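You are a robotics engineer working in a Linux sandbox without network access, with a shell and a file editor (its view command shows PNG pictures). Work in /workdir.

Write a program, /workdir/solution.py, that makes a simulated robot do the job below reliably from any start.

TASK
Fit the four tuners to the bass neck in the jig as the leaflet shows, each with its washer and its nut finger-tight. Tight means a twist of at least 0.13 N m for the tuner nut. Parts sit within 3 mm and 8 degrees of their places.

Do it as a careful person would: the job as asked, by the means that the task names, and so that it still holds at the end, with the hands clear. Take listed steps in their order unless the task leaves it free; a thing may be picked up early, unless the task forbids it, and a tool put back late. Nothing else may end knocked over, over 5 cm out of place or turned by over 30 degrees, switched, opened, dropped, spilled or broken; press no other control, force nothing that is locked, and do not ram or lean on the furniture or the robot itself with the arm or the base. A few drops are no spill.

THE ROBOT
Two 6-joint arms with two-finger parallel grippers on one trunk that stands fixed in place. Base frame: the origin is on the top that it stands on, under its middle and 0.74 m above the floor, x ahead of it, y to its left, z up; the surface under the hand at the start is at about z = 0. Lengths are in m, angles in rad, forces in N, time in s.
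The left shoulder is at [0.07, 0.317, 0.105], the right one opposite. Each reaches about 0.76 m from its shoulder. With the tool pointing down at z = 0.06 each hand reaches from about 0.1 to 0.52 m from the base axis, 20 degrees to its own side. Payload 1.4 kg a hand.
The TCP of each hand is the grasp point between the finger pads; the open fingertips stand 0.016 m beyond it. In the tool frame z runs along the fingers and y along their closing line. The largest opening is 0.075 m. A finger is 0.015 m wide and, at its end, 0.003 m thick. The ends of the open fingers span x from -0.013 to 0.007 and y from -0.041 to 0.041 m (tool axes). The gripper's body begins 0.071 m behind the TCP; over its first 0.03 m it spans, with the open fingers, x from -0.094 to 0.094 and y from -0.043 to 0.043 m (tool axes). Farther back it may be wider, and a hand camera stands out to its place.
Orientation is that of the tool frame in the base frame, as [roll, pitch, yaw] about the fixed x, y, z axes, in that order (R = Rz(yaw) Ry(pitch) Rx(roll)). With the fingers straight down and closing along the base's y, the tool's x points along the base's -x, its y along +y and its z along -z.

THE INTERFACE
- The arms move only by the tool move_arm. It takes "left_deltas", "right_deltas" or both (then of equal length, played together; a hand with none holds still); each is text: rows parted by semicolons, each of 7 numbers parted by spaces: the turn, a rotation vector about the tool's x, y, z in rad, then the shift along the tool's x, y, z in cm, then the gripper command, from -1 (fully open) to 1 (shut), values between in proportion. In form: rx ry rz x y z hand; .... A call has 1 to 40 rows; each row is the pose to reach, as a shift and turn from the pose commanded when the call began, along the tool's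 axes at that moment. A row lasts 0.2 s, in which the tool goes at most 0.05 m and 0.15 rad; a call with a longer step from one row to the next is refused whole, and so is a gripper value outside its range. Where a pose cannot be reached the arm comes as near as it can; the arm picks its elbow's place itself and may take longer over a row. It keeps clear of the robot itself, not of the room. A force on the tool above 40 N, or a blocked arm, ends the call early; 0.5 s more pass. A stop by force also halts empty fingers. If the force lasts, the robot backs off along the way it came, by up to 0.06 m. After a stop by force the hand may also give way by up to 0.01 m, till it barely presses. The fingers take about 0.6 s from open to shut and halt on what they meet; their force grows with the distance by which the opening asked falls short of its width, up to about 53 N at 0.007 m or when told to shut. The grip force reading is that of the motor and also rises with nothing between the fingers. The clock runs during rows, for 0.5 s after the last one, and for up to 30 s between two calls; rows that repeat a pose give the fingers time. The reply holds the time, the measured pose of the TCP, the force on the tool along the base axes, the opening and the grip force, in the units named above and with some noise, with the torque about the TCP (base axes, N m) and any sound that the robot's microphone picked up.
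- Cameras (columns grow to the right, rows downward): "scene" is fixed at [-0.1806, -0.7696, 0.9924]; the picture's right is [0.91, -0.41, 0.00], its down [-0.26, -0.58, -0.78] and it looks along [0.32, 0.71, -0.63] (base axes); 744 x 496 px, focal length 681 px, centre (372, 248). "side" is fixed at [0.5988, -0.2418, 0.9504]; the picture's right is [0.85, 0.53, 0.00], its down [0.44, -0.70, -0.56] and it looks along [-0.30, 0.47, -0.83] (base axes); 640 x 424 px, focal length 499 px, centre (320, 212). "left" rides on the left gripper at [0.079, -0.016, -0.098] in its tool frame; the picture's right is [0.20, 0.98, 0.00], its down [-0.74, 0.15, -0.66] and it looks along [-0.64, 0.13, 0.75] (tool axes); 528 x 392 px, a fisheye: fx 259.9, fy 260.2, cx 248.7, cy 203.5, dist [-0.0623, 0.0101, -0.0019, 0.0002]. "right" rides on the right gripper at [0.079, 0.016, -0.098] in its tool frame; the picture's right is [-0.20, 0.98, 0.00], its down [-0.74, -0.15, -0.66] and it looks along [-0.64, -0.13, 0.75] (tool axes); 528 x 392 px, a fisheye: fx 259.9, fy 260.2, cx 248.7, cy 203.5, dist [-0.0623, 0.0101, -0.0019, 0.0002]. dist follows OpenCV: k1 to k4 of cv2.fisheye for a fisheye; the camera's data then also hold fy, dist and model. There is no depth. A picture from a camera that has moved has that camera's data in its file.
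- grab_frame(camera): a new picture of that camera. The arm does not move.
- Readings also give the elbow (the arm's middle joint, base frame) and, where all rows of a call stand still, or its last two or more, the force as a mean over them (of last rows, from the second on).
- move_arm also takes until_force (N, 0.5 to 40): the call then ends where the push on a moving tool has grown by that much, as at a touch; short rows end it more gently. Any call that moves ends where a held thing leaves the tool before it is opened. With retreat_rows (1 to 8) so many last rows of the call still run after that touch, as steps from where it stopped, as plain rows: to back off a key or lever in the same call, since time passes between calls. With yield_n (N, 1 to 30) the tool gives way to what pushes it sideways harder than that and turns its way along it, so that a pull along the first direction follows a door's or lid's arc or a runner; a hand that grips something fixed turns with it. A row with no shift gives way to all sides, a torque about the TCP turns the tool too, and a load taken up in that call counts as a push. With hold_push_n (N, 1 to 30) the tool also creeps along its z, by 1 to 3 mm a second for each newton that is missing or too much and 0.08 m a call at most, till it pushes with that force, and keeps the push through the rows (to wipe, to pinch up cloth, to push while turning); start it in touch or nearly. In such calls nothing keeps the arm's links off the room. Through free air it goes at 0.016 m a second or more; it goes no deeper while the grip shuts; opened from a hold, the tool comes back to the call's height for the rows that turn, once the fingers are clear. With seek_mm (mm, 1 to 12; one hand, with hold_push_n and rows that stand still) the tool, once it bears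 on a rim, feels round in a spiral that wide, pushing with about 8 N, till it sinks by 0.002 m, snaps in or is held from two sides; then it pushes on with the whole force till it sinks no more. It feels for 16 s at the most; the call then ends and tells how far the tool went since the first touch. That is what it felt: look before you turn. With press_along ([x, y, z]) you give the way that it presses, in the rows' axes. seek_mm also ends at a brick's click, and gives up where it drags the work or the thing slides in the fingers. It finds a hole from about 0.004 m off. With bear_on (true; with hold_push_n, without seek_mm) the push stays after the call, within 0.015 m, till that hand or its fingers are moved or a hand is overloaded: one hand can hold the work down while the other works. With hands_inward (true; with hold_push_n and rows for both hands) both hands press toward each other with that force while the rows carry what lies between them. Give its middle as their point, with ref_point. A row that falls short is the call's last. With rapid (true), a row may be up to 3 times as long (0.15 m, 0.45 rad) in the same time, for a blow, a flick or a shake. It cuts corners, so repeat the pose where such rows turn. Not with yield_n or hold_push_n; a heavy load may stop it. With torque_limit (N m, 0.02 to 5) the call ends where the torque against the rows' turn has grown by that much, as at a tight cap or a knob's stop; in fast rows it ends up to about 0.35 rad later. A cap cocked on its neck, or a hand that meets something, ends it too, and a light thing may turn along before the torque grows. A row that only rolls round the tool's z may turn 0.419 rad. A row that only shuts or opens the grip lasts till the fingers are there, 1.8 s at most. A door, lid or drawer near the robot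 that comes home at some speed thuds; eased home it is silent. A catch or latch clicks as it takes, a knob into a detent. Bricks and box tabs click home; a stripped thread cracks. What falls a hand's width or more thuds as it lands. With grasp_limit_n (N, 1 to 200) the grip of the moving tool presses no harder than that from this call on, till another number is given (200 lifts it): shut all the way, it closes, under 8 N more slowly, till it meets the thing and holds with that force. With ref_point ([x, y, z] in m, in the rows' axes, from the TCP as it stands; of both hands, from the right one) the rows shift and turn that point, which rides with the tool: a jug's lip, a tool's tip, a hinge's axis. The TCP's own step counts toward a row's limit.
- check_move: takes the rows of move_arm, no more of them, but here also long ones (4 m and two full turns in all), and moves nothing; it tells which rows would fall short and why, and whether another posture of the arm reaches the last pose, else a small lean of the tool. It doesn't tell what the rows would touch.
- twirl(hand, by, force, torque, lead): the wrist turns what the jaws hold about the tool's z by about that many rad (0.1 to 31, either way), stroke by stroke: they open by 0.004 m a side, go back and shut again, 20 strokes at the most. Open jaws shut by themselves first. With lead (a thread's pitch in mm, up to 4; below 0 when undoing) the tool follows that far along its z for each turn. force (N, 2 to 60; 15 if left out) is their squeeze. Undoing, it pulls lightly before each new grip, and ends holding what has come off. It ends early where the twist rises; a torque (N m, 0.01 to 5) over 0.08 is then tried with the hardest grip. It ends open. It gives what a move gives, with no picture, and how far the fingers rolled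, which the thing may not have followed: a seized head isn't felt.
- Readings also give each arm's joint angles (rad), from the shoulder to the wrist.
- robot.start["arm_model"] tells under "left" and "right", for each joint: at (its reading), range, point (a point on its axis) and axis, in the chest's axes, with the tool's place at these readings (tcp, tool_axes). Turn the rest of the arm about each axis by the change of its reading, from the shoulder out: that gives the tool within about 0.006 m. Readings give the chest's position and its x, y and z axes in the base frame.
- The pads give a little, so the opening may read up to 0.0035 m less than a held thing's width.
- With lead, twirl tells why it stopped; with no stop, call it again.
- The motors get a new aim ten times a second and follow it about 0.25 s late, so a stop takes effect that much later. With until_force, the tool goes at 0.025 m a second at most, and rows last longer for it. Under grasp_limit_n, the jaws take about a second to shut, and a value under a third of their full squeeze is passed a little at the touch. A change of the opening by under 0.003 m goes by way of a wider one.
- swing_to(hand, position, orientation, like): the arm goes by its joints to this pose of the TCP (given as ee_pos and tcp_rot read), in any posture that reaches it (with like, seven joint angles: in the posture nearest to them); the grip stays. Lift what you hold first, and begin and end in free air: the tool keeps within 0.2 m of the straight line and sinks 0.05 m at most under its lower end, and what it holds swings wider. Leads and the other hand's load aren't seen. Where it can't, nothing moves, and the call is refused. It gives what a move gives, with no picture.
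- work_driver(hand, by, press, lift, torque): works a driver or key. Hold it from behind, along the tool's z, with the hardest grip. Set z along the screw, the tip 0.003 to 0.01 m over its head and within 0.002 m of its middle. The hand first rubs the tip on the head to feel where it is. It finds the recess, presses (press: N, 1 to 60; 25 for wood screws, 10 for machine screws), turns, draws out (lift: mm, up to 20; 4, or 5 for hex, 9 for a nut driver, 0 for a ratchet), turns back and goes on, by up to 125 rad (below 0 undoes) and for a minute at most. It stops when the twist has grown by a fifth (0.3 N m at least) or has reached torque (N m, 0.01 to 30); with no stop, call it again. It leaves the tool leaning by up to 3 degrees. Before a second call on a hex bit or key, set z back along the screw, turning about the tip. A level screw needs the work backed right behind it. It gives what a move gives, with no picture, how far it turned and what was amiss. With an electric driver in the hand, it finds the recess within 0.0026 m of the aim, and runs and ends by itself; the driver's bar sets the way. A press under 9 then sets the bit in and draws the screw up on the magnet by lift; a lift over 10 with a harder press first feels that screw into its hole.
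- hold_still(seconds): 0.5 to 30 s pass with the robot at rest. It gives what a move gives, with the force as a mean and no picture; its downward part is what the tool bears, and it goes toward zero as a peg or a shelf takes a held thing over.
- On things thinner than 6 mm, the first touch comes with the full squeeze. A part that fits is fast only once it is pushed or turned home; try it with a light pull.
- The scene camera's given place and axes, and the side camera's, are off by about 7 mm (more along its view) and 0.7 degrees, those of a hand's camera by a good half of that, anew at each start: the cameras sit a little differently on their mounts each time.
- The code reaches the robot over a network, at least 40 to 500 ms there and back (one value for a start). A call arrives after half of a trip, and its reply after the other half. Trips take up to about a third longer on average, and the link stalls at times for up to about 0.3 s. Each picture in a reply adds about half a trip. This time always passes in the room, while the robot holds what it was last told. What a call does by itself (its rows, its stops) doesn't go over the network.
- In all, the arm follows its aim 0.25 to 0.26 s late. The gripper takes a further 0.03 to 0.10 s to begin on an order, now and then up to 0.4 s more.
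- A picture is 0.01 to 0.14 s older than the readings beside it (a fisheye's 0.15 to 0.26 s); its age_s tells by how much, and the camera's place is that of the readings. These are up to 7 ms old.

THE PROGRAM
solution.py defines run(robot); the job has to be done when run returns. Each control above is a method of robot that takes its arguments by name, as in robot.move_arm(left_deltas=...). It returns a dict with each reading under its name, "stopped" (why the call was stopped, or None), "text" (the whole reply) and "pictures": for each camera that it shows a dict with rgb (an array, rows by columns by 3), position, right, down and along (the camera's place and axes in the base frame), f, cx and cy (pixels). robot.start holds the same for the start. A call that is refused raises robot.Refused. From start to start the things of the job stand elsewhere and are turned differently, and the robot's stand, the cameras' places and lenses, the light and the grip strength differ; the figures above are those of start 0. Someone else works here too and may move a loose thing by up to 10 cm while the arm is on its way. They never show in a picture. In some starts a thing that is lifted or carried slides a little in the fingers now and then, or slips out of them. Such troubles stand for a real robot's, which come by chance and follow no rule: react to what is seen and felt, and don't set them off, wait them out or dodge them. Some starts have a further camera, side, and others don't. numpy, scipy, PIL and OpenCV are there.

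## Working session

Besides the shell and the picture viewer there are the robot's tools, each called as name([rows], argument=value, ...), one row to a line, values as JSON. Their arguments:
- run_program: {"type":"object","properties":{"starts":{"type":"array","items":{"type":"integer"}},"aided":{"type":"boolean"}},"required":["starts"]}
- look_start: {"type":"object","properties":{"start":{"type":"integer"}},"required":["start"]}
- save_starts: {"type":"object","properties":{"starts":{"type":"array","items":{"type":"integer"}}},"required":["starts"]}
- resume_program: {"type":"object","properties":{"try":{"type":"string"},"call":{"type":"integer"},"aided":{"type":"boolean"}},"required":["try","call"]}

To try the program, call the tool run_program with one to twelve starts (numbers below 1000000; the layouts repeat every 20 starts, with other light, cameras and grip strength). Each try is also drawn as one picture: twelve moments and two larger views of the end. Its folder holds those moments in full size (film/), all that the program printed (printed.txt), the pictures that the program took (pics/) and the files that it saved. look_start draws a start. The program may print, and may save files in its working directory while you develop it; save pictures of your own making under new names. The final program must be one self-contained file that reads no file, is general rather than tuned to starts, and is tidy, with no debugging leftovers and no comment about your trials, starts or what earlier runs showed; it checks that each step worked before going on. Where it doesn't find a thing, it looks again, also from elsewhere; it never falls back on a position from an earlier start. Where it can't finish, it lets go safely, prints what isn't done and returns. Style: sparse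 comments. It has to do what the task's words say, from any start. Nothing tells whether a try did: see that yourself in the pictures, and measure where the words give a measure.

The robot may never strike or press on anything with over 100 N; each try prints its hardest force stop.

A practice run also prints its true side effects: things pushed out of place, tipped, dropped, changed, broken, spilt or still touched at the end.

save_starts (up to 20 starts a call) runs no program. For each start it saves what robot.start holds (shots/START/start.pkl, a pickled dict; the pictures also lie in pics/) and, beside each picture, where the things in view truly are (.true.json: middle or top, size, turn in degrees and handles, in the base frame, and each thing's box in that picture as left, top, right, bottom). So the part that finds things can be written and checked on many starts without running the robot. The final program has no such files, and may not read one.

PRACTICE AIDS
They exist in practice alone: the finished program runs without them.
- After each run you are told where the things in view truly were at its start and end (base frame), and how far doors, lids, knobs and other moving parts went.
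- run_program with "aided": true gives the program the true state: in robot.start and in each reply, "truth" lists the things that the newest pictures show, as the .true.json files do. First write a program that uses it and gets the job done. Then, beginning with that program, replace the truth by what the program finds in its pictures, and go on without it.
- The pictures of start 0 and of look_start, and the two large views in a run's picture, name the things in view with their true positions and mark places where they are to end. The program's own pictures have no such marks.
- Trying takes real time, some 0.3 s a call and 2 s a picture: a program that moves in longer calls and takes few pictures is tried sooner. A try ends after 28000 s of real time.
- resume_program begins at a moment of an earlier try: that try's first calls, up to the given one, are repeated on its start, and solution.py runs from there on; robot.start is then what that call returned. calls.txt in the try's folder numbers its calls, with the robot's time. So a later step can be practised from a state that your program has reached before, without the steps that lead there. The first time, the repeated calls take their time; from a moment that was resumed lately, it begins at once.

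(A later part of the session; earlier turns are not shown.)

```bash
cd /workdir; cat src/e_bench.py
```

```text
# ---------------------------------------------------------------- the bench

SOLIDS = {'jig': [prism(JIG_HEAD, 0, 16), prism(JIG_BAR, 0, 10), prism(CRADLE, 0, 42)],
          'board': [prism(BOARD, 0, 8)] + [prism(polygon(6.5, 8) + (s * u, v), 8, 20 if s > 0 else 16)
                                             for u, v in PEGS for s in (1, -1)],
          'neck': [prism(HEAD, 0, 14), prism([(-21, 80), (21, 80), (28, 454), (-28, 454)], 0, 31)]}


CELL = .004


def footprint(solid):
    return cv2.convexHull(solid[:, :2].astype(np.float32))


def inside(solid, p, margin=0.):
    return cv2.pointPolygonTest(footprint(solid), (float(p[0]), float(p[1])), True) > -margin


def cells(points):
    return (np.asarray(points)[..., 1::-1] - (AREA[2], AREA[0])) / CELL


class Bench:
    """The robot's two arms and what they have seen."""

    def __init__(self, robot):
        self.robot, self.estimate = robot, Estimate()
        self.arms = self.right, self.left = Arm(self, 'right'), Arm(self, 'left')
        self.parts, self.ground, self.neck_on = [], False, False
        self.hints, self.glints, self.surveys, self.searched, self.fickle = [], [], 0, None, 0

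    def call(self, name, **arguments):
        try:
            reply = getattr(self.robot, name)(**arguments)
        except self.robot.Refused as refusal:
            raise Trouble(f'a move was refused: {refusal}') from None
        for arm in self.arms:
            arm.note(reply)
            if arm.part:
                arm.part.T = arm.tool @ arm.hold
        return reply

    def whim(self):
        """A little chance in each choice, so that what went wrong is not tried the same way again."""
        return self.fickle * self.estimate.random.random()

    def picture(self, arm):
        return arm.take(self.robot.grab_frame(camera=arm.name)['pictures'][arm.name])

    def look(self, arm, view=None, seed=None):
        view = (view or self.picture(arm)).without(arm.solids())
        masked = view.without(self.solids())
        before = arm.tool  # log
        view.agreed = self.estimate.update(arm, masked, seed=seed)
        if not view.agreed and 'jig' in masked.missed and seed is None:
            seed, score = search([view], 'jig', .012)
            if score > .35:
                view.agreed = self.estimate.update(arm, masked, seed=seed)
        view.T, view.missed = masked.T, masked.missed
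        log('look', arm.name, view.agreed, view.missed or '', mm(gap(arm.tool, before)))
        return view

    def fixtures(self, names=tuple(SOLIDS)):
        return [at(self.estimate.pose(name), solid * MM) for name in names for solid in SOLIDS[name]
                if self.estimate.marks[name].origin is not None]

    def feet(self):
        return [arm.foot * [1, 1, 0] + prism(box(-40, 36, -102, 102), 0, 8) * MM for arm in self.arms]

    def floors(self, p, kind):
        """The heights at which a part of this kind may lie near p."""
        jig, board = self.fixtures(['jig']), self.fixtures(['board'])
        if kind is Washer and any(inside(peg, p, .004) for peg in board[1::2]):
            return [WASHER_SEAT]
        if kind is Tuner:
            return [0] + [solid[:, 2].max() for solid in jig[:1] if inside(solid, p, .03)]
        grounds = jig[:2] + board[:1] + self.fixtures(['neck'])[:self.neck_on]
        if kind.stuck:
            return [0] * any(inside(solid, p, .025) or kind is UprightNut for solid in self.fixtures())
        under = max((solid[:, 2].max() for solid in grounds if inside(solid, p, -.005)), default=0)
        return {max(solid[:, 2].max(), under) for solid in grounds if inside(solid, p, .008)} | {under}

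    def chart(self, views):
        """Maps how far each place lies inside ground that is neither table nor a known thing."""
        for view in views:
            table, known = view.plan(view.table, AREA, 0, CELL)
            self.ground = self.ground | ((table > .5) & known)
        ground = self.ground.astype(np.uint8)
        for solid in self.fixtures() + self.feet():
            cv2.fillConvexPoly(ground, cv2.convexHull(cells(solid).round().astype(np.int32)), 1)
        ground = cv2.morphologyEx(ground, cv2.MORPH_CLOSE, cv2.getStructuringElement(cv2.MORPH_ELLIPSE, (11, 11)))
        ground[[0, -1]] = ground[:, [0, -1]] = 0
        self.strange = CELL * (cv2.distanceTransform(1 - ground, cv2.DIST_L2, 5)
                               - cv2.distanceTransform(ground, cv2.DIST_L2, 5))

    def strangeness(self, points):
        return sample(self.strange, np.clip(cells(points), 0, np.array(self.strange.shape[::-1]) - 1)).ravel()

    def solids(self, skip=None):
        return [solid for part in self.parts if part is not skip for solid in part.solids()]

    def admit(self, views, spot, kinds):
        """Adds the part that lies at a spot, if there is one."""
        solids = self.solids()
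        if any(inside(solid, spot, .004) for solid in solids):
            return None
        views = [view.without(solids) for view in nearest(views, spot, 3)]
        found = [recognise(views, spot, kind, z) for kind in kinds for z in self.floors(spot, kind) if views]
        for part in sorted(filter(None, found), key=lambda part: -part.merit):
            taken = solids + self.fixtures(['neck', 'board'] if part.kind is Tuner else ['neck'])[self.neck_on:]
            if not any(inside(a, b.mean(0)) for a in taken for b in part.solids()):
                self.parts.append(part)
                return part

    def discover(self, views):
        """Brings the list of parts up to date, and notes the glints that stay unexplained."""
        self.chart(views)
        views = [view.without(self.fixtures(['neck'])[1:]) for view in views]
        self.parts = [part for part in self.parts if part.post is not None or not vanished(views, part)]
        spots = [p for p in glints(views) if self.strangeness(p[None]) < -.008
                 and not any(inside(foot, p, .012) for foot in self.feet())]
        for u, v in PEGS:
            self.admit(views, at(self.estimate.pose('board'), np.array([u, v, 15]) * MM), [Washer])
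        for kinds in ([Tuner], [Washer, Nut, LeaningNut]):
            for spot in spots:
                self.admit(views, spot, kinds)
        known = self.solids() + self.fixtures(['neck']) + self.fixtures(['jig'])[:1]
        self.glints = sorted((p for p in spots if not any(inside(solid, p, .008) for solid in known)),
                             key=lambda p: not any(inside(solid, p, .02) for solid in self.fixtures()))

    def lose(self, part):
        self.parts.remove(part)
        self.hints.append(part.middle)
        self.searched = None

    def other(self, arm):
        return self.left if arm is self.right else self.right

    def rise(self, arm, p, heading, level=.2):
        """Moves a hand to a place high over everything."""
        arm.anchor()
        start = arm.tool
        arm.follow([arm.leaned(raised(start, max(0, min(level, p[2]) - start[2, 3])))], [arm.leaned(down(p, heading))])

    def park(self, arm):
        p = np.r_[arm.foot[:2] + np.minimum(arm.home[:2], (.27, 1)), .2]
        if norm(arm.tool[:3, 3] - p) > .03:
            self.rise(arm, p, 0)

    def find_jig(self, arm, places):
        """Looks from one place after another until the arm's camera is fitted to the jig."""
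        for x, y in places:
            p = np.array([x, y, .17])
            self.rise(arm, p, arm.outward(p) / 2)
            view = self.picture(arm)
            self.estimate.update(arm, view, fingers=True)
            T, score = search([view.without(arm.solids())], 'jig', .012)
            log(arm.name, 'jig', T[:2, 3] / MM, round(score, 2))
            if score < .35:
                continue
            if self.estimate.marks['jig'].origin is None:
                self.estimate.place('jig', T, jig_shape(), [1e-5] * 6)
            view = self.look(arm, view, seed=T)
            if 'jig' in view.agreed:
                return view
        raise Trouble('the jig is not to be seen')

    def tour(self, arm, places):
        """Pictures from places over the jig; each survey takes them a little elsewhere."""
        arm.opening = .004
        aside, views = .025 * self.surveys % .07 * np.array([np.cos(2 * self.surveys), np.sin(2 * self.surveys), 0]), []
        for u, v, heading in places:
            p = at(self.estimate.pose('jig'), (u, v, .16)) + aside
            p[0] = max(p[0], arm.foot[0] + .14)
            self.rise(arm, p, heading * DEG)
            views.append(self.look(arm))
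        return views

    def locate(self, views):
        """Finds the neck and the peg board, unless their places are known."""
        for name, z, shape in (('neck', .02, neck_shape(True)), ('board', .008, board_shape())):
            if self.estimate.marks[name].shape is None:
                guess, reaches = search(views, name, z)[0], (10, 8, 6, 4, 3, 2, 2)
                T, agreement = fit(views, shape, guess, (.006, .006, 1e-5, 1e-5, 1e-5, .04), reaches)
                spread = .004, .004, 1e-5, 1e-5, 1e-5, .02
                log(name, T[:2, 3] / MM, round(agreement, 2))
                if agreement < .45 and name == 'neck':
                    T, agreement = best(fit(views, shape, raised(guess, z), (.01, .01, .01, .06, .15, .04), reaches)
                                        for z in (.01, .025, .04, .055))
                    spread = .002, .002, .002, .01, .02, .01
                    log(name, 'raised', T[:3, 3] / MM, round(agreement, 2))
                if agreement > .45:
                    self.estimate.place(name, T, shape, spread)

    def survey(self):
        """Both hands look over the whole bench."""
        marks, first = self.estimate.marks, self.ground is False
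        self.park(self.left)
        if first:
            self.find_jig(self.right, [(.26, -.1), (.26, 0), (.2, -.2), (.33, -.15)])
        marks['board'].shape = None
        if not self.neck_on:
            marks['neck'].shape = None
        self.locate(self.tour(self.right, [(0, 0, 0), (.12, .02, 0), (.06, .13, 20)]))
        views = self.tour(self.right, [(-.05, .13, 0), (.1, .11, 10), (.13, -.01, 0), (0, -.03, 0)])
        self.park(self.right)
        if first:
            places = at(self.estimate.pose('jig'), [(0, .12, 0), (.03, .07, 0), (-.04, .1, 0)])
            self.find_jig(self.left, places[:, :2])
        views += self.tour(self.left, [(.08, .22, -20), (-.06, .3, 0), (.09, .37, 0), (-.05, .47, 0), (.12, .5, 0)])
        self.locate(views)
        self.surveys += 1
        if marks['neck'].shape is None or marks['board'].origin is None:
            raise Trouble('the neck or the peg board is not to be seen')
        self.discover(views)

    def wake(self):
        for arm in self.arms:
            self.estimate.update(arm, arm.take(self.robot.start['pictures'][arm.name]), fingers=True)
            arm.follow([arm.leaned(raised(arm.tool, .21 - arm.tool[2, 3]))])
```

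```bash
cd /workdir; cat src/f_hands.py
```

```text
# ---------------------------------------------------------------- picking up and putting down

def hand_points(width):
    """Points on the fingers and the corners of the gripper's body, in the tool frame."""
    rows = [(x, y, -71) for x in (-94, 0, 94) for y in (-43, 43)]
    for z in np.r_[16, 13:-50:-5]:
        far, thick = np.interp(z, (-54, 13, 16), (-68, -7, -4)), np.interp(z, (-54, -10, 16), (25, 7, 3))
        rows += [(x, s * (width / 2 / MM + t), z) for x in np.linspace(far, 6.5, int((6.5 - far) / 7) + 2)
                 for s in (-1, 1) for t in (0, thick)]
    return np.array(rows) * MM


class Obstacles:
    """Upright prisms around some solids, and the table. Height above them counts fourfold."""

    def __init__(self, solids):
        self.planes = np.zeros((len(solids) + 1, 16, 4)) - [0, 0, 0, 1]
        self.planes[:, -1] = 0, 0, 4, 0
        for planes, solid in zip(self.planes, solids):
            hull = cv2.approxPolyDP(footprint(solid), 3e-4, True)[:15, 0]
            out = (np.roll(hull, -1, 0) - hull)[:, ::-1] * [1, -1]
            out /= norm(out)[:, None]
            planes[:len(hull), :2], planes[:len(hull), 3] = out, -(solid[:, :2] @ out.T).max(0)
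            planes[-1, 3] = -4 * solid[:, 2].max()

    def distances(self, points):
        return (self.planes[..., :3] @ points.T + self.planes[..., 3:]).max(1).min(0)

    def clearance(self, points):
        return self.distances(points).min()


def openness(points, solids):
    """How far places lie from the nearest solid, seen from above."""
    return Obstacles([solid + UP for solid in solids]).distances(points * [1, 1, 0] + UP / 2)


def fingertips(heading, pitch):
    """The tool pose with the fingertips' lowest corner on the level of the origin."""
    return down(UP * .006 * abs(np.sin(pitch)), heading, pitch) @ frame(-TIP)


class Hands(Bench):
    @property
    def fitter(self):
        """The arm that is best placed for the jig's head."""
        return min(self.arms, key=lambda arm: abs(arm.reach(self.estimate.pose('jig')[:3, 3]) - .27))

    def obstacles(self, skip=None):
        return Obstacles(self.fixtures() + self.solids(skip))

    def travel(self, arm, T):
        """Takes a hand over whatever is in the way; a load is carried no higher than it has to be."""
        arm.anchor()
        start, obstacles = arm.tool, self.obstacles(arm.part)
        points = hand_points(arm.opening if arm.part is None else arm.width)
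        if arm.part:
            points = np.vstack([points] + [at(inv(start), solid) for solid in arm.part.solids()])
        lowest = max(min(start[2, 3], .13), T[2, 3], 0 if arm.part or apart(start, T) < .02 else .095)
        for level in np.arange(lowest, max(lowest, .2) + .01, .01):
            over = [arm.leaned(raised(P, max(level - P[2, 3], 0))) for P in (start, T)]
            way = np.linspace(*map(arm.joints, over), 3 + int(apart(start, T) / .02 + norm(gap(start, T)[3:]) / .3))
            tools = (true_tool(arm.side, q, np.zeros(6), self.estimate.x[arm.slots]) for q in way)
            if min(map(room, way)) > .03 and all(obstacles.clearance(at(tool, points) - [0, 0, .008]) > .012 for tool in tools):
                break
        arm.follow(over[:1], over[1:], [T])

    def effort(self, arm, T, points, obstacles, lift):
        """How awkward a tool pose is; infinite if it does not fit or cannot be left upward."""
        q = arm.joints(T)
        slack = min(room(q), room(arm.joints(raised(T, lift))))
        clear = obstacles.clearance(at(T, points)) if slack > .04 and not arm.cramped(T) else 0
        if clear < .0015:
            return np.inf
        return (3 * tilt_of(T) + .2 * q[5] ** 2 + 4 * max(.2 - slack, 0) + 300 * max(.0045 - clear, 0)
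                + 60 * max(self.strangeness(arm.hull(T)).max() + .01, 0) + self.whim())

    def grasps(self, arm, part, steepest, askew=False):
        """The ways to take hold of a part, easiest first: (effort, tool pose)."""
        kind, obstacles = part.kind, self.obstacles(part)
        levels = [(0, kind.grip)] + [(.2, .0005)] * (kind.grip < 0)
        turns = [(0, 0)] + [(.5, a * DEG) for a in (15, 30, 45) if askew and kind is Nut]
        points = np.r_[hand_points(kind.width), hand_points(kind.width + SPARE)]
        found = []
        for (low, z), (off, turn), heading, pitch in product(levels, turns, kind.turns, range(-steepest, steepest + 1, 10)):
            T = part.T @ flat(0, 0, z) @ fingertips(heading + turn, pitch * DEG)
            effort = self.effort(arm, T, points, obstacles, kind.height - kind.grip + .02)
            if effort < np.inf:
                found.append((low + off + effort, T))
        return sorted(found, key=lambda pair: pair[0])

    def stance(self, arm, part, hold, places, lift):
        """The easiest of the places for a part held so: (effort, the part's pose)."""
        obstacles, points = self.obstacles(part), hand_points(part.kind.width + SPARE)
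        return min(((self.effort(arm, T @ inv(hold), points, obstacles, lift), T) for T in places),
                   key=lambda pair: pair[0], default=(np.inf, None))

    def confirm(self, view, part):
        """Fits a lying part to a close view; whether it is there."""
        views = [view.without(self.solids(part))]
        T, agreement = agrees(views, part, part.kind.spread, (8, 6, 4, 3, 2, 2))
        log(' confirm', part.kind.name, round(agreement, 2), mm(gap(T, part.T)))
        if agreement < .5:
            spot = at(part.T, -part.kind.guesses[0][0][:3, 3] + [0, 0, .007])
            found = recognise(views, spot, part.kind, part.T[2, 3])
            if found is None or apart(found.T, part.T) > .012:
                return False
            T = found.T
        part.T = T
        return True

    def pick(self, arm, part, T):
        kind, hold, part.tries = part.kind, inv(T) @ part.T, part.tries + 1
        if part.tries > 3:
            self.parts.remove(part)
            raise Trouble(f'a {kind.name} cannot be got at')
        self.park(self.other(arm))
        arm.opening = kind.width + SPARE
        self.travel(arm, raised(T, part.T[2, 3] + kind.height + .016 - at(T, TIP)[2]))
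        if not (self.confirm(self.look(arm), part) or self.confirm(self.look(arm), part)):
            self.lose(part)
            raise Trouble(f'a {kind.name} is no longer where it was')
        turn = wrap(yaw_of(part.T @ inv(hold)) - yaw_of(T), 60 * DEG) if kind is Nut else 0
        T = nudged(T, np.r_[part.T[:3, 3] - (T @ hold)[:3, 3], 0, 0, turn])
        if self.obstacles(part).clearance(at(T, hand_points(arm.opening))) < 0 or room(arm.joints(T)) < .02:
            raise Trouble(f'a {kind.name} lies otherwise than it seemed to')
        arm.follow(arm.straight(raised(T, .008)), arm.straight(T, raised(T, .008)), pace=.4)
        log(' down', arm.miss(T) / MM, arm.force)
        if norm(arm.miss(T)) > kind.leeway:
            arm.settle(T, kind.leeway)
        if norm(arm.miss(T)) > kind.leeway + .0025:
            raise Trouble(f'the fingers do not get down round a {kind.name}')
        if kind is Washer and at(T, TIP)[2] > part.T[2, 3]:
            arm.line(T, .2, -3 * UP)
        hold = inv(arm.tool) @ part.T
        hold[1, 3] -= at(hold, (0, 0, kind.grip if kind is Tuner else kind.height / 2))[1]
        arm.grip(0)
        log(' grip', kind.name, round(arm.width / MM, 1), arm.miss(T) / MM, arm.force)
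        if not kind.width - .0045 < arm.width < kind.width + .004:
            self.lose(part)
            raise Trouble(f'the fingers missed a {kind.name}')
        part.source, part.tries = part.T, 0
        arm.carry(part, hold)
        arm.line(raised(T, .018))
        self.check_hold(arm)

    def check_hold(self, arm):
        """Measures how the part sits in the fingers; whether it was made out."""
        view, part = self.look(arm), arm.part
        if not arm.holds:
            raise Trouble(f'a {part.kind.name} has slipped out')
        fits = [agrees([view], Part(part.kind, arm.tool @ flat(0, 0, slide) @ arm.hold),
                       (.0015, .0015, .002 if slide else .0007, .04, .04, .06), (6, 4, 3, 2, 2), False)
                for slide in part.kind.slides]
        T, agreement = fits[0] if fits[0][1] > .6 else best(fits)
        log(' hold', round(agreement, 2), mm(gap(inv(arm.tool) @ T, arm.hold)), round(arm.width / MM, 1))
        if agreement > .45:
            part.T, arm.hold = T, inv(arm.tool) @ T
        return agreement > .45

    def let_go(self, arm):
        part = arm.part
        arm.carry(None)
        arm.grip(part.kind.width + SPARE)
        return part

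    def withdraw(self, arm, z):
        """Draws the fingertips straight up to a level."""
        if at(arm.tool, TIP)[2] < z:
            arm.line(arm.leaned(raised(arm.tool, z - at(arm.tool, TIP)[2])), .6)

    def pocket(self, post):
        u, v = HOLES[post]
        return self.estimate.pose('jig') @ flat(u * MM, v * MM, POCKET_FLOOR, 0 if u > 0 else np.pi)

    def reserved(self):
        """The room that the neck and its tuners take up in the jig."""
        return ([at(self.estimate.pose('jig'), solid * MM) for solid in SOLIDS['neck']]
                + [solid for post in range(4) for solid in Part(Tuner, self.pocket(post)).solids()])

    def loose(self, kind):
        return sorted((part for part in self.parts if issubclass(part.kind, kind) and part.post is None),
                      key=lambda part: apart(part.T, self.estimate.pose('jig')) + .2 * part.tries + .3 * self.whim())

    def free_spots(self, part):
        """Clear places on the table within easy reach of the fitting arm, the best for the part first."""
        grid = np.mgrid[.11:.48:.01, -.34:.56:.01, 0:1].reshape(3, -1).T
        reach, strange = self.fitter.reach(grid), self.strangeness(grid)
        clear = np.minimum(openness(grid, self.fixtures() + self.solids(part)), openness(grid, self.reserved()) - .012)
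        cost = norm(grid - part.T[:3, 3]) - 4 * np.minimum(clear, .045) + 4 * np.maximum(strange, -.07)
        good = (reach > .19) & (reach < .42) & (strange < -.045) & (clear > .026)
        return grid[good][np.argsort(cost[good])]

    def resting_place(self, arm, part, hold, spots):
        """The pose in which a part held so can be laid down on one of the spots; None if there is none."""
        obstacles, points = self.obstacles(part), np.vstack(part.kind.solids) * MM
        for p in spots[arm.reach(spots) < .48][:60]:
            places = [flat(*p, yaw) for yaw in np.arange(0, 360, 20) * DEG]
            places = [T for T in places if obstacles.clearance(at(T, points) + [0, 0, .004]) > .01
                      and self.strangeness(at(T, points)).max() < -.025]
            lift = max(.0005 - at(inv(hold), TIP)[2], 0)
            effort, place = self.stance(arm, part, hold, [raised(T, lift) for T in places], .03)
            if effort < 3 * tilt_of(hold) + .8 + self.fickle:
                return place

    def put_aside(self, arm):
        """Lays the part in a hand down on a free place, or else back where it came from."""
        part = arm.part
        place = self.resting_place(arm, part, arm.hold, self.free_spots(part))
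        place = part.source if place is None else place
        log(' to', place[:3, 3] / MM)
        self.travel(arm, raised(place, .025) @ inv(arm.hold))
        if part.kind is Tuner:
            self.check_hold(arm)
        target = place @ inv(arm.hold)
        arm.line(target, .25)
        log(' put', arm.miss(target) / MM, arm.force)
        if abs(arm.miss(target)[2]) > .0015:
            arm.settle(target, .002, tries=1)
        self.let_go(arm)
        part.T = place if place is part.source else flat(*part.middle[:2], 0, yaw_of(part.T))
        self.withdraw(arm, place[2, 3] + max(part.kind.height, .02) + .016)

    def shift(self, part):
        """Lays a part on a clear place within easy reach of the fitting arm; whether there was a way."""
        options = [(effort + .3 * (arm is not self.fitter), arm, T) for arm in self.arms
                   for effort, T in self.grasps(arm, part, 40, askew=True)[:3]]
        spots = self.free_spots(part)
        for effort, arm, T in sorted(options, key=lambda option: option[0]):
            if self.resting_place(arm, part, inv(T) @ part.T, spots) is not None:
                log('shift', part.kind.name, arm.name, round(effort, 2), part.T[:3, 3] / MM, round(tilt_of(T) / DEG))
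                self.pick(arm, part, T)
                self.put_aside(arm)
                return True
        return False

    def rake(self, part):
        """Draws a nut or washer with the shut fingertips toward open ground, where it comes to lie flat."""
        obstacles, points, floor = self.obstacles(part), hand_points(.001), max(part.solids()[0][:, 2].min(), 0)
        walls = [solid for solid in self.fixtures() + self.solids(part) if solid[:, 2].max() > floor + .004]
        shifts = at(flat(0, 0, 0, yaw_of(part.T)), part.kind.rakes)
        worth = np.minimum(openness(part.middle + shifts, walls), .025) - .15 * norm(shifts)
        shift = shifts[np.argmax([value + .005 * self.whim() for value in worth])]
        way, options = flat(*part.middle[:2], floor + part.kind.rake_height, np.arctan2(shift[1], shift[0])), []
        for heading in (-np.pi / 2, np.pi / 2):
            stroke = [way @ flat(s, 0) @ fingertips(heading, 0) for s in np.arange(-.018, norm(shift) - .008, .003)]
            for i, T in enumerate(stroke):
                while obstacles.clearance(at(stroke[i], points)) < .002:
                    stroke[i] = raised(stroke[i], .001)
            options += [(sum(self.effort(arm, T, points, obstacles, .04) + 50 * T[2, 3] for T in stroke), arm, stroke)
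                        for arm in self.arms]
        effort, arm, stroke = min(options, key=lambda option: option[0])
        log('rake', part.kind.__name__, arm.name, round(effort, 2), part.middle / MM, shift / MM, [round(at(T, TIP)[2] / MM) for T in stroke])
        self.lose(part)
        if effort == np.inf:
            raise Trouble(f'there is no way to get at a {part.kind.name}')
        self.park(self.other(arm))
        arm.opening = .001
        self.travel(arm, raised(stroke[0], .025))
        if vanished([self.look(arm)], part):
            raise Trouble(f'a {part.kind.name} is no longer where it was')
        arm.line(stroke[0], .3)
        arm.settle(stroke[0], .0015, tries=1)
        arm.follow(stroke, pace=.06)
        log(' raked', arm.miss(stroke[-1]) / MM, arm.force)
        self.withdraw(arm, floor + .035)

    def fetch(self, kind, places, steepest, lift):
        """Picks a part up in a hand that can set it at one of the places. Returns the hand."""
        for part in self.loose(kind):
            for _ in range(0 if part.stuck else 3):
                choice = (np.inf,)
                for arm in self.arms:
                    far = 2.5 * (arm is not self.fitter and arm.reach(places[0][:3, 3]) > .38)
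                    for effort, T in self.grasps(arm, part, steepest)[:40]:
                        if far + effort >= choice[0]:
                            break
                        total = far + effort + self.stance(arm, part, inv(T) @ part.T, places, lift)[0]
                        choice = min(choice, (total, arm, T), key=lambda option: option[0])
                if choice[0] > 2.5 + self.fickle and self.shift(part):
                    continue
                if choice[0] == np.inf:
                    part.stuck = kind is not Tuner
                    break
                total, arm, T = choice
                log('fetch', part.kind.name, arm.name, round(total, 2), part.T[:3, 3] / MM, round(tilt_of(T) / DEG))
                self.pick(arm, part, T)
                return arm
        raise Trouble(f'no {kind.name} can be picked up')

    def look_round(self, p, level):
        """Pictures of a place from three sides, from no lower than `level` and clear of walls."""
        arm = min(self.arms, key=lambda arm: abs(arm.reach(p) - .3))
        self.park(self.other(arm))
        arm.opening = .004
        obstacles, points, views = self.obstacles(), hand_points(.004), []
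        inward = at(self.estimate.pose('jig'), (.07, .2, 0)) - p
        for turn in np.array([-50, 0, 50]) * DEG:
            for back, z in product(np.arange(0, .15, .02), np.arange(level, .17, .01)):
                place = p + back * inward / max(norm(inward), .14)
                way = arm.outward(place)
                place = arm.foot + at(flat(0, 0, 0, way), (np.clip(arm.reach(place), .17, .5), 0, 0))
                T = arm.leaned(flat(*place[:2], z, way + turn) @ down((.01, 0, 0)))
                if (obstacles.clearance(at(T, points) - [0, 0, .008]) > .012 and not arm.cramped(T)
                        and self.strangeness(arm.hull(T)).max() < .005):
                    break
            self.travel(arm, T)
            views.append(self.look(arm))
        return views
```

```bash
cd /workdir; cat src/g_job.py
```

```text
# ---------------------------------------------------------------- the job

NECK_SEAT, OVER_POSTS, BALANCE, PEG_SPAN = .024, .088, .198, .052
TURN = 2 * np.pi
NUT_TURNS, NUT_TWIST = 6, .22  # from the top of the thread to the washer; N m beyond the wrist's friction


class Neck:
    name, width, weight, solids = 'neck', .049, 2.8, SOLIDS['neck']
    stuck = False


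class Job(Hands):
    def __init__(self, robot):
        super().__init__(robot)
        self.checked, self.leeway, self.tight, self.board_places = False, .0016, set(), []

    @property
    def jig(self):
        return self.estimate.pose('jig')

    @property
    def board(self):
        return self.estimate.pose('board')

    def fitted(self, kind):
        return [part for part in self.parts if part.kind is kind and part.post is not None]

    def open_posts(self, kind):
        return sorted({0, 1, 2, 3} - {part.post for part in self.fitted(kind)})

    def missing(self):
        return [kind for kind in (Tuner, Washer, Nut) if len(self.loose(kind)) < len(self.open_posts(kind))]

    def peer(self, arm, u, v, z):
        """Looks at the jig's head from above."""
        self.park(self.other(arm))
        arm.opening = .004
        self.rise(arm, at(self.jig, (u, v, z)), yaw_of(self.jig))
        return self.look(arm)

    # ------------------------------------------------------------ finding and tidying

    def inspect(self, spots):
        """Looks closely at spots for a washer or nut that is missing."""
        for spot in spots:
            if {Washer, Nut} & set(self.missing()):
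                log('inspect', spot / MM)
                self.admit(self.look_round(spot, .05), spot, [Washer, Nut, LeaningNut, UprightNut])

    def inspect_posts(self):
        """Finds a washer or nut that has come to sit on a post by itself."""
        kind = Washer if self.open_posts(Washer) else Nut
        views = self.look_round(self.jig[:3, 3], .11) if self.neck_on and kind in self.missing() else []
        for post in self.open_posts(kind) if views else ():
            seen = [self.round_post(view, post) for view in views]
            if kind is Washer:
                part = Part(Washer, self.on_post(post, 0)) if self.has_washer(seen, post) else None
            else:
                part = recognise(seen, self.on_post(post, 0)[:3, 3], Nut, self.on_post(post, .007)[2, 3])
            if part and apart(part.T, self.on_post(post, 0)) < .003:
                part.post, part.arm, part.turned = post, self.fitter, 0
                part.heading = yaw_of(inv(self.on_post(post, 0)) @ part.T)
                self.parts.append(part)

    def seek(self):
        """Looks for missing parts: where they were lost, on the posts, at odd glints, and then everywhere."""
        while self.hints and self.missing():
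            hint = self.hints.pop()
            log('seek', hint / MM)
            self.discover(self.look_round(hint, .12))
            self.glints.sort(key=lambda p: norm(p - hint))
        self.inspect_posts()
        self.inspect(self.glints[:4])
        if self.missing():
            self.survey()
            self.inspect(self.glints[:6])
        self.searched = self.undone()

    def awkward(self):
        """The nuts and washers that cannot be picked up, or lie where a tuner or the neck is to go."""
        room, margin = (self.reserved()[2:], .014) if self.open_posts(Tuner) else (self.reserved(), .034)
        return [part for part in self.loose(Nut) + self.loose(Washer)
                if part.stuck or (not self.neck_on and abs(part.T[2, 3] - WASHER_SEAT) > .0005 and part.doubts < 2
                                  and any(inside(solid, part.middle, margin) for solid in room))]

    def tidy(self):
        part = self.awkward()[0]
        if part.stuck or not self.shift(part):
            self.rake(part)
        part.doubts += 1

    def key_room(self, board):
        """The room between the tuners' keys and the pegs of a board that stands so."""
        pegs = at(board, np.array([(s * u, v, 0) for u, v in PEGS for s in (1, -1)]) * MM)
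        return openness(pegs, self.reserved()).min() - Washer.width / 2

    def board_goal(self, riders):
        """A place near its first one where the peg board is clear of the keys and of everything else."""
        start, home = self.board, self.board_places[0]
        others = self.fixtures(['jig', 'neck']) + [s for part in self.parts if part not in riders for s in part.solids()]

        def worth(T):
            rims = (at(nudged(start, way * gap(T, start)), board_shape()[:, :3]) for way in (.5, 1))
            free = sum(min(openness(rim, others).min(), -self.strangeness(rim).max(), .005) for rim in rims)
            return min(self.key_room(T), .012) + 2 * free - .1 * apart(T, home)

        return max((flat(*shift) @ home for r in (.02, .028, .036) for shift in ring(r, 24)), key=worth)

    def drag_board(self):
        """Draws the peg board by two bare pegs out of the way of the tuners' keys."""
        self.board_places.append(self.board)
        riders = [part for part in self.loose(Loose) if inside(self.fixtures(['board'])[0], part.middle, .012)]
        goal, obstacles, points = self.board_goal(riders), self.obstacles(), hand_points(PEG_SPAN + SPARE)
        grasps = [flat(.019, v, .0095) @ fingertips(heading, 0) for v in (-.04, 0, .04) for heading in (0, np.pi)]
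        effort, arm, grasp = min(((self.effort(arm, self.board @ grasp, points, obstacles, .04), arm, grasp)
                                  for arm in self.arms for grasp in grasps), key=lambda option: option[0])
        log('drag', arm.name, round(effort, 2), mm(gap(goal, self.board)), self.key_room(goal) / MM, grasp[:3, 3] / MM)
        if effort == np.inf:
            raise Trouble('there is no way to take hold of the peg board')
        self.park(self.other(arm))
        arm.opening = PEG_SPAN + SPARE
        self.travel(arm, raised(self.board @ grasp, .03))
        self.look(arm)
        arm.line(raised(self.board @ grasp, .008))
        arm.settle(self.board @ grasp, .0015)
        arm.grip(0)
        log(' grip', arm.width / MM, arm.miss(self.board @ grasp) / MM, arm.force)
        if abs(arm.width - PEG_SPAN) > .005:
            raise Trouble('the fingers missed the pegs')
        self.parts = [part for part in self.parts if part not in riders]
        self.estimate.place('board', goal, None)
        arm.line(goal @ grasp, .15)
        log(' dragged', arm.miss(goal @ grasp) / MM, arm.force)
        arm.grip(PEG_SPAN + SPARE)
        self.withdraw(arm, .05)
        self.survey()

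    # ------------------------------------------------------------ tuners

    def tipped(self, post, side, tip, short, z):
        """A tuner with one inner corner of its housing tipped down, `short` of that corner of its pocket."""
        corner = np.array([-12.2, 12.5 if side > 0 else -16.8, 0]) * MM
        turn = np.array([-6 * side, -7, 0]) * DEG * tip
        return self.pocket(post) @ frame(corner + [short, -side * short, z], turn) @ frame(-corner)

    def seat_tuner(self):
        """Tips one corner into the pocket, slides it home and lowers the rest."""
        posts, self.checked = self.open_posts(Tuner), False
        arm = self.fetch(Tuner, [self.pocket(post) for post in posts], 10, .03)
        part = arm.part
        efforts = {(post, side): sum(self.stance(arm, part, arm.hold, [T], .03)[0] for T in (
            self.pocket(post), self.tipped(post, side, 1, .0025, .002))) for post in posts for side in (-1, 1)}
        post, side = min(efforts, key=efforts.get)
        for _ in range(3):
            self.travel(arm, self.tipped(post, side, 1, .0025, .025) @ inv(arm.hold))
            if not self.check_hold(arm) and not self.fickle:
                raise Trouble('a tuner sits oddly in the fingers')
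            inward, grasp = self.pocket(post)[:3, :3] @ (-1, side, 0), inv(arm.hold)
            arm.settle(self.tipped(post, side, 1, .0025, .007) @ grasp, .0012, arm.hold[:3, 3])
            for tip, short, z, sideways, downward in ((1, .0025, .001, 0, 1.5), (1, -.0007, .001, 2.5, 2),
                                                      (0, -.0007, 0, 2.5, 3)):
                arm.line(self.tipped(post, side, tip, short, z) @ grasp, .2, sideways * inward - downward * UP)
            arm.shake(arm.aim_for(arm.joints(self.pocket(post) @ grasp), -2 * UP), .6, 8)
            log(' home', post, side, mm(gap(inv(self.pocket(post)) @ part.T, np.eye(4))), arm.force)
            if part.T[2, 3] < POCKET_FLOOR + .0014:
                break
            arm.line(raised(arm.tool, .015), .3)
            side = -side if efforts[post, -side] < np.inf else side
        else:
            raise Trouble('a tuner does not sink into its pocket')
        self.let_go(arm)
        part.T, part.post = self.pocket(post), post
        self.withdraw(arm, .082)

    def check_tuners(self):
        views = [self.peer(self.right, .005, v, .13) for v in (-.06, .05)]
        for part in self.fitted(Tuner):
            seen = [view.without(self.solids(part)) for view in views]
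            T, agreement = best(agrees(seen, Part(Tuner, nudged(part.T, np.r_[shift, 0, 0, 0])), Tuner.spread,
                                       (5, 4, 3, 2, 2, 2), False) for shift in np.r_[ring(0, 1), ring(.003, 6)])
            log(' tuner', part.post, round(agreement, 2), mm(gap(inv(part.T) @ T, np.eye(4))))
            if part.doubts < 3 and (agreement < .5 or apart(T, part.T) > self.leeway):
                part.T, part.post, part.doubts = T, None, part.doubts + 1
        self.checked = not self.open_posts(Tuner)

    # ------------------------------------------------------------ the neck

    def neck_grasp(self, arm):
        """The tool pose on the neck's shaft with which the whole way is easiest."""
        start, goal = self.estimate.pose('neck'), raised(self.jig, NECK_SEAT)
        way = start, raised(start, .055), raised(self.jig, OVER_POSTS), goal
        obstacles, points = Obstacles(self.fixtures(['jig', 'board']) + self.solids()), hand_points(Neck.width + SPARE)
        found = []
        for shift in (0, -.01, .01, -.02, .02):
            for pitch in np.arange(0, 46, 5) * DEG:
                grasp = flat(0, BALANCE + shift, .004) @ fingertips(-np.pi / 2, pitch)
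                slack = min(room(arm.joints(T @ grasp)) for T in way)
                if slack > .05 and min(obstacles.clearance(at(T @ grasp, points)) for T in (start, goal)) > .002:
                    found.append((grasp, -2 * pitch - 40 * abs(shift) - 6 * max(.2 - slack, 0) - self.whim()))
        if not found:
            raise Trouble('there is no way to take hold of the neck')
        log('neck grasp', best(found)[1], best(found)[0][:3, 3] / MM, tilt_of(best(found)[0]) / DEG)
        return best(found)[0]

    def confirm_neck(self, arm):
        view = self.look(arm)
        view = view if 'neck' in view.agreed else self.look(arm)
        shaft = at(self.estimate.pose('neck'), [(u, v, .028) for u in (-.012, .012) for v in np.arange(.12, .24, .005)])
        there = (sample(view.table, view.project(shaft)) * view.sees(shaft)).mean() < .2
        if 'neck' not in view.agreed and (view.agreed or not there):
            self.estimate.marks['neck'].shape = None
            raise Trouble('the neck is no longer where it was')

    def sight_neck(self, eye):
        """Measures how the neck lies in the left hand. Returns how far it has slid."""
        arm, view = self.left, self.picture(eye).without(eye.solids())
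        guess, fits = arm.tool @ arm.hold, []
        for slide in (0, .007, .014, .021, -.007):
            fits.append(fit([view], neck_shape(True), raised(guess, -slide), (.005, .005, .01, .05, .03, .03),
                            (10, 8, 6, 4, 3, 2, 2)))
            if fits[-1][1] > .7:
                break
        T, agreement = best(fits)
        log(' neck', eye.name, round(agreement, 2), mm(gap(T @ flat(0, BALANCE), guess @ flat(0, BALANCE))),
            'on jig', mm(gap(inv(self.jig) @ T, np.eye(4))), arm.force)
        if agreement < .4 or not arm.holds:
            raise Trouble('the neck is not seen in the hand')
        arm.part.T, arm.hold = T, inv(arm.tool) @ T
        return norm(at(T, (0, BALANCE, 0)) - at(guess, (0, BALANCE, 0)))

    def lift_neck(self):
        """Takes the neck at its balance, and again if it slides."""
        arm = self.left
        grasp = self.neck_grasp(arm)
        arm.opening = Neck.width + SPARE
        self.travel(arm, raised(self.estimate.pose('neck') @ grasp, .055))
        self.look(arm)
        arm.line(raised(self.estimate.pose('neck') @ grasp, .04))
        for _ in range(4):
            self.confirm_neck(arm)
            T = self.estimate.pose('neck') @ grasp
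            arm.line(raised(T, .008))
            arm.settle(T, .002)
            self.look(arm)
            neck = Part(Neck, self.estimate.pose('neck'))
            hold = inv(arm.tool) @ neck.T
            arm.grip(0)
            log(' grip', arm.width / MM, arm.miss(T) / MM, arm.force)
            arm.carry(neck, hold)
            arm.line(raised(T, .025), .3)
            if self.sight_neck(arm) < .005:
                return
            arm.line(self.estimate.pose('neck') @ inv(arm.hold), .3)
            self.let_go(arm)
            self.estimate.place('neck', self.estimate.pose('neck'), neck_shape(True), (.003, .003, 1e-5, 1e-5, 1e-5, .02))
            self.withdraw(arm, .045)
        raise Trouble('the neck keeps sliding in the fingers')

    def return_neck(self):
        arm, home = self.left, self.estimate.pose('neck')
        if apart(arm.part.T, home) > .02:
            arm.line(raised(arm.tool, OVER_POSTS - arm.part.T[2, 3]), .25)
            arm.line(self.jig @ flat(.11, 0, OVER_POSTS) @ inv(arm.hold))
            arm.line(raised(home, .055) @ inv(arm.hold))
        arm.line(home @ inv(arm.hold), .3)
        self.let_go(arm)

    def lower_neck(self, level, within, tries):
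        """Steers the headstock to a level on the posts, under the eye of the right hand."""
        arm, goal = self.left, raised(self.jig, level)
        log('level', level)
        for _ in range(tries):
            arm.settle(goal @ inv(arm.hold), within, arm.hold[:3, 3], 2)
            self.sight_neck(self.right)
            if norm(gap(arm.part.T, goal)[:3] * [1, 1, .4]) < within:
                break
        if arm.part.T[2, 3] > level + .006:
            self.leeway *= .75
            for part in self.fitted(Tuner):
                part.doubts = 2
            raise Trouble('the headstock has caught on a tuner')

    def fit_neck(self):
        arm, jig = self.left, self.jig
        self.peer(self.right, .035, -.01, .15)
        self.lift_neck()
        for places in ((raised(arm.part.T, .03), jig @ flat(.11, 0, .055)),
                       (jig @ flat(.11, 0, OVER_POSTS), raised(jig, OVER_POSTS))):
            up, over = (T @ inv(arm.hold) for T in places)
            arm.follow(arm.straight(up), arm.straight(over, up), pace=.4)
            self.sight_neck(arm)
        self.sight_neck(self.right)
        for stage in ((.072, .001, 4), (.06, .002, 1), (.051, .001, 2), (.042, .002, 2), (.032, .002, 2), (.022, .002, 2)):
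            self.lower_neck(*stage)
        self.let_go(arm)
        self.estimate.place('neck', raised(jig, NECK_SEAT), neck_shape(False), (.001, .001, .001, .01, .01, .005))
        self.estimate.marks['jig'].shape, self.neck_on = None, True
        self.withdraw(arm, .075)
        views = [self.peer(self.right, .01, v, .13) for v in (.06, -.05)]
        miss = gap(self.estimate.pose('neck'), raised(jig, NECK_SEAT))
        log(' neck at', mm(miss))
        if not any('neck' in view.agreed for view in views) or norm(miss[:3]) > .0045:
            self.estimate.marks['jig'].shape, self.estimate.marks['neck'].shape = jig_shape(), None
            self.neck_on = self.checked = False
            raise Trouble('the neck does not lie in the jig')

    # ------------------------------------------------------------ washers and nuts

    def on_post(self, post, z, yaw=0.):
        """The pose on a post at a height over the headstock."""
        return self.estimate.pose('neck') @ flat(*np.array(HOLES[post]) * MM, HEAD_TOP + z, yaw)

    def round_post(self, view, post):
        return view.without([at(self.on_post(post, 0), prism(polygon(5.5, 8), 0, 28) * MM)])

    def has_washer(self, views, post):
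        face = at(self.on_post(post, 0), ring(.0102, 24, .002))
        bare = np.concatenate([sample(view.wood, view.project(face))[view.sees(face)] for view in views])
        log(' washer', post, len(bare), round(float(bare.mean()), 2) if len(bare) else None)
        return len(bare) > 4 and bare.mean() < .5

    def thread_on(self, kind, steepest, z, push):
        """Brings a washer or a nut down a free post to a height."""
        post = self.open_posts(kind)[0]
        places = [self.on_post(post, .005, yaw) for yaw in np.arange(0, 360, 15) * DEG]
        arm = self.fetch(kind, places, steepest, .045)
        part = arm.part
        yaw = yaw_of(inv(self.on_post(post, 0)) @ self.stance(arm, part, arm.hold, places, .045)[1])
        self.travel(arm, self.on_post(post, .04, yaw) @ inv(arm.hold))
        self.check_hold(arm)
        grasp, point = inv(arm.hold), arm.hold[:3, 3]
        arm.settle(self.on_post(post, .034, yaw) @ grasp, .0012, point)
        arm.line(self.on_post(post, .016, yaw) @ grasp, .25)
        log(' post', post, mm(gap(part.T, self.on_post(post, .016, yaw))), arm.force)
        arm.settle(self.on_post(post, .013, yaw) @ grasp, .0007, point)
        for harder in (0, 1.5, 3):
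            arm.shake(arm.aim_for(arm.joints(self.on_post(post, z, yaw) @ grasp), -(push + harder) * UP))
            log(' down', mm(gap(part.T, self.on_post(post, 0, yaw))), arm.force)
            if arm.holds and part.T[2, 3] < self.on_post(post, z + .003)[2, 3]:
                return arm, part, post
        raise Trouble(f'a {kind.name} has not gone down its post')

    def fit_washer(self):
        arm, washer, post = self.thread_on(Washer, 10, .005, 0)
        self.let_go(arm)
        self.withdraw(arm, .082)
        washer.T, washer.post = self.on_post(post, 0), post
        if not self.has_washer([self.round_post(self.look(arm), post)], post):
            self.lose(washer)
            raise Trouble('a washer is not seen on its post')

    def start_nut(self):
        arm, nut, post = self.thread_on(Nut, 0, .008, 3)
        arm.carry(None)
        nut.post, nut.arm, nut.turned, nut.heading = post, arm, 0, yaw_of(self.tips(arm, post))

    def tips(self, arm, post):
        """Where the fingertips stand and head, seen from the foot of a post."""
        return inv(self.on_post(post, 0)) @ arm.tool @ frame(TIP) @ FLIP

    def astride(self, post, z, *headings):
        """Upright tool poses round a post, from one heading to another."""
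        count = int(np.ptp(headings) / .15) + 1
        return [self.on_post(post, z) @ fingertips(h, 0) for h in np.linspace(headings[-1], headings[0], count, False)][::-1]

    def wrist_span(self, arm, post):
        """The headings between which the hand can turn round a post."""
        ends = [wrap(arm.outward(self.on_post(post, 0)[:3, 3]) - yaw_of(self.on_post(post, 0)))] * 2
        for i, step in enumerate((-DEG, DEG)):
            while room(arm.joints(self.astride(post, .005, ends[i] + step)[0])) > .07:
                ends[i] += step
        return ends

    def tighten_nut(self):
        """Runs a nut down its thread in long strokes, then creeps on until it resists enough."""
        nut = next(nut for nut in self.fitted(Nut) if nut.post not in self.tight)
        arm, post, sixth, low = nut.arm, nut.post, TURN / 6, .0045
        (last, first), drags, creep = self.wrist_span(arm, post), [.05], 0
        heading = last + (nut.heading - last + 1) % TURN - 1
        if arm.opening > 0:
            self.park(self.other(arm))
            arm.opening, heading = Nut.width + .014, first - (first - heading) % sixth
            self.travel(arm, self.astride(post, .04, heading)[0])
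            self.look(arm)
            arm.line(self.astride(post, low, heading)[0])
        while nut.turned < (NUT_TURNS + 4) * TURN:
            if heading < last + 5 * DEG or arm.opening > 0:
                arm.grip(Nut.width + .014)
                start, heading = heading, heading + (first - heading) // sixth * sixth
                arm.follow(self.astride(post, low, start, heading))
                arm.grip(0)
                if arm.width < Nut.width - .004:
                    self.lose(nut)
                    raise Trouble('a nut is not on its post')
            goal, limit = (heading - 4 * DEG, {}) if creep else (last, {'torque_limit': .15})
            try:
                arm.follow(self.astride(post, max(self.tips(arm, post)[2, 3], low - .001), heading, goal), push=-2 * UP, **limit)
                drags += [] if creep else [arm.twist]
            except Stopped as stop:
                if 'torque' not in str(stop):
                    raise
                goal, creep = last + (yaw_of(self.tips(arm, post)) - last + 1) % TURN - 1, 6
            nut.turned += heading - goal
            heading = nut.heading = goal
            twist = arm.twist - np.median(drags)
            log(' turn', round(nut.turned / TURN, 2), self.tips(arm, post)[:3, 3] / MM, arm.force, arm.twist, round(arm.width / MM, 1))
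            if twist > NUT_TWIST and creep:
                break
            creep = 5 if twist > .08 else max(creep - 1, 0)
        arm.grip(Nut.width + .014)
        self.withdraw(arm, .082)
        nut.T = self.on_post(post, Washer.height)
        if not (NUT_TURNS - 1.5) * TURN < nut.turned < (NUT_TURNS + 4) * TURN:
            raise Trouble('a nut does not run down its thread')
        self.tight.add(post)

    # ------------------------------------------------------------ one step after another

    def undone(self):
        counts = {'tuners to seat': len(self.open_posts(Tuner)), 'neck to fit': int(not self.neck_on),
                  'washers to put on': len(self.open_posts(Washer)), 'nuts to tighten': 4 - len(self.tight)}
        return ', '.join(f'{count} {what}' for what, count in counts.items() if count)

    def next_step(self):
        if self.ground is False or self.estimate.marks['neck'].shape is None:
            return self.survey
        if len(self.fitted(Nut)) > len(self.tight):
            return self.tighten_nut
        if self.missing() and self.searched != self.undone():
            return self.seek
        if self.open_posts(Tuner) and self.key_room(self.board) < .002 and len(self.board_places) < 3:
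            return self.drag_board
        if self.awkward():
            return self.tidy
        if self.neck_on:
            return self.fit_washer if self.open_posts(Washer) else self.start_nut
        if self.open_posts(Tuner):
            return self.seat_tuner
        return self.fit_neck if self.checked else self.check_tuners

    def recover(self):
        """Lays down what the hands hold and draws them back."""
        self.searched = None
        for arm in self.arms:
            part = arm.part
            if part and part.kind is Neck:
                self.estimate.marks['neck'].shape, self.checked = None, False
            if arm.holds:
                self.return_neck() if part.kind is Neck else self.put_aside(arm)
            elif part:
                arm.carry(None)
                if part.kind is not Neck:
                    self.lose(part)
            if arm.opening == 0:
                arm.grip(min(arm.width + SPARE, OPEN))
            self.withdraw(arm, .09)

    def work(self):
        steps, troubles, troubled = Counter(), Counter(), False
        while (troubled or self.undone()) and steps[self.undone()] < 40 + 3 * troubled:
            stage = self.undone()
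            steps[stage], self.fickle = steps[stage] + 1, min(.4 * troubles[stage], 1.2)
            try:
                step = self.recover if troubled else self.next_step()
                step()
                troubled = False
                mark(self, step.__name__)
                log('parts', *(f'{p.kind.__name__[0]}{(p.middle / MM).round().astype(int)}' for p in self.parts if p.post is None)) if step.__name__ in ('survey', 'seek') else 0  # log
            except Trouble as trouble:
                print(f'Trouble: {trouble}.')
                troubles[stage], troubled = troubles[stage] + 1, True
        for arm in self.arms:
            try:
                if arm.opening == 0:
                    arm.grip(OPEN)
                self.park(arm)
            except Trouble as trouble:
                print(f'Trouble: {trouble}.')
        print(f'Not done: {self.undone()}.' if self.undone() else 'All four tuners are fitted.')


def run(robot):
    job = Job(robot)
    job.wake()
    job.work()
```

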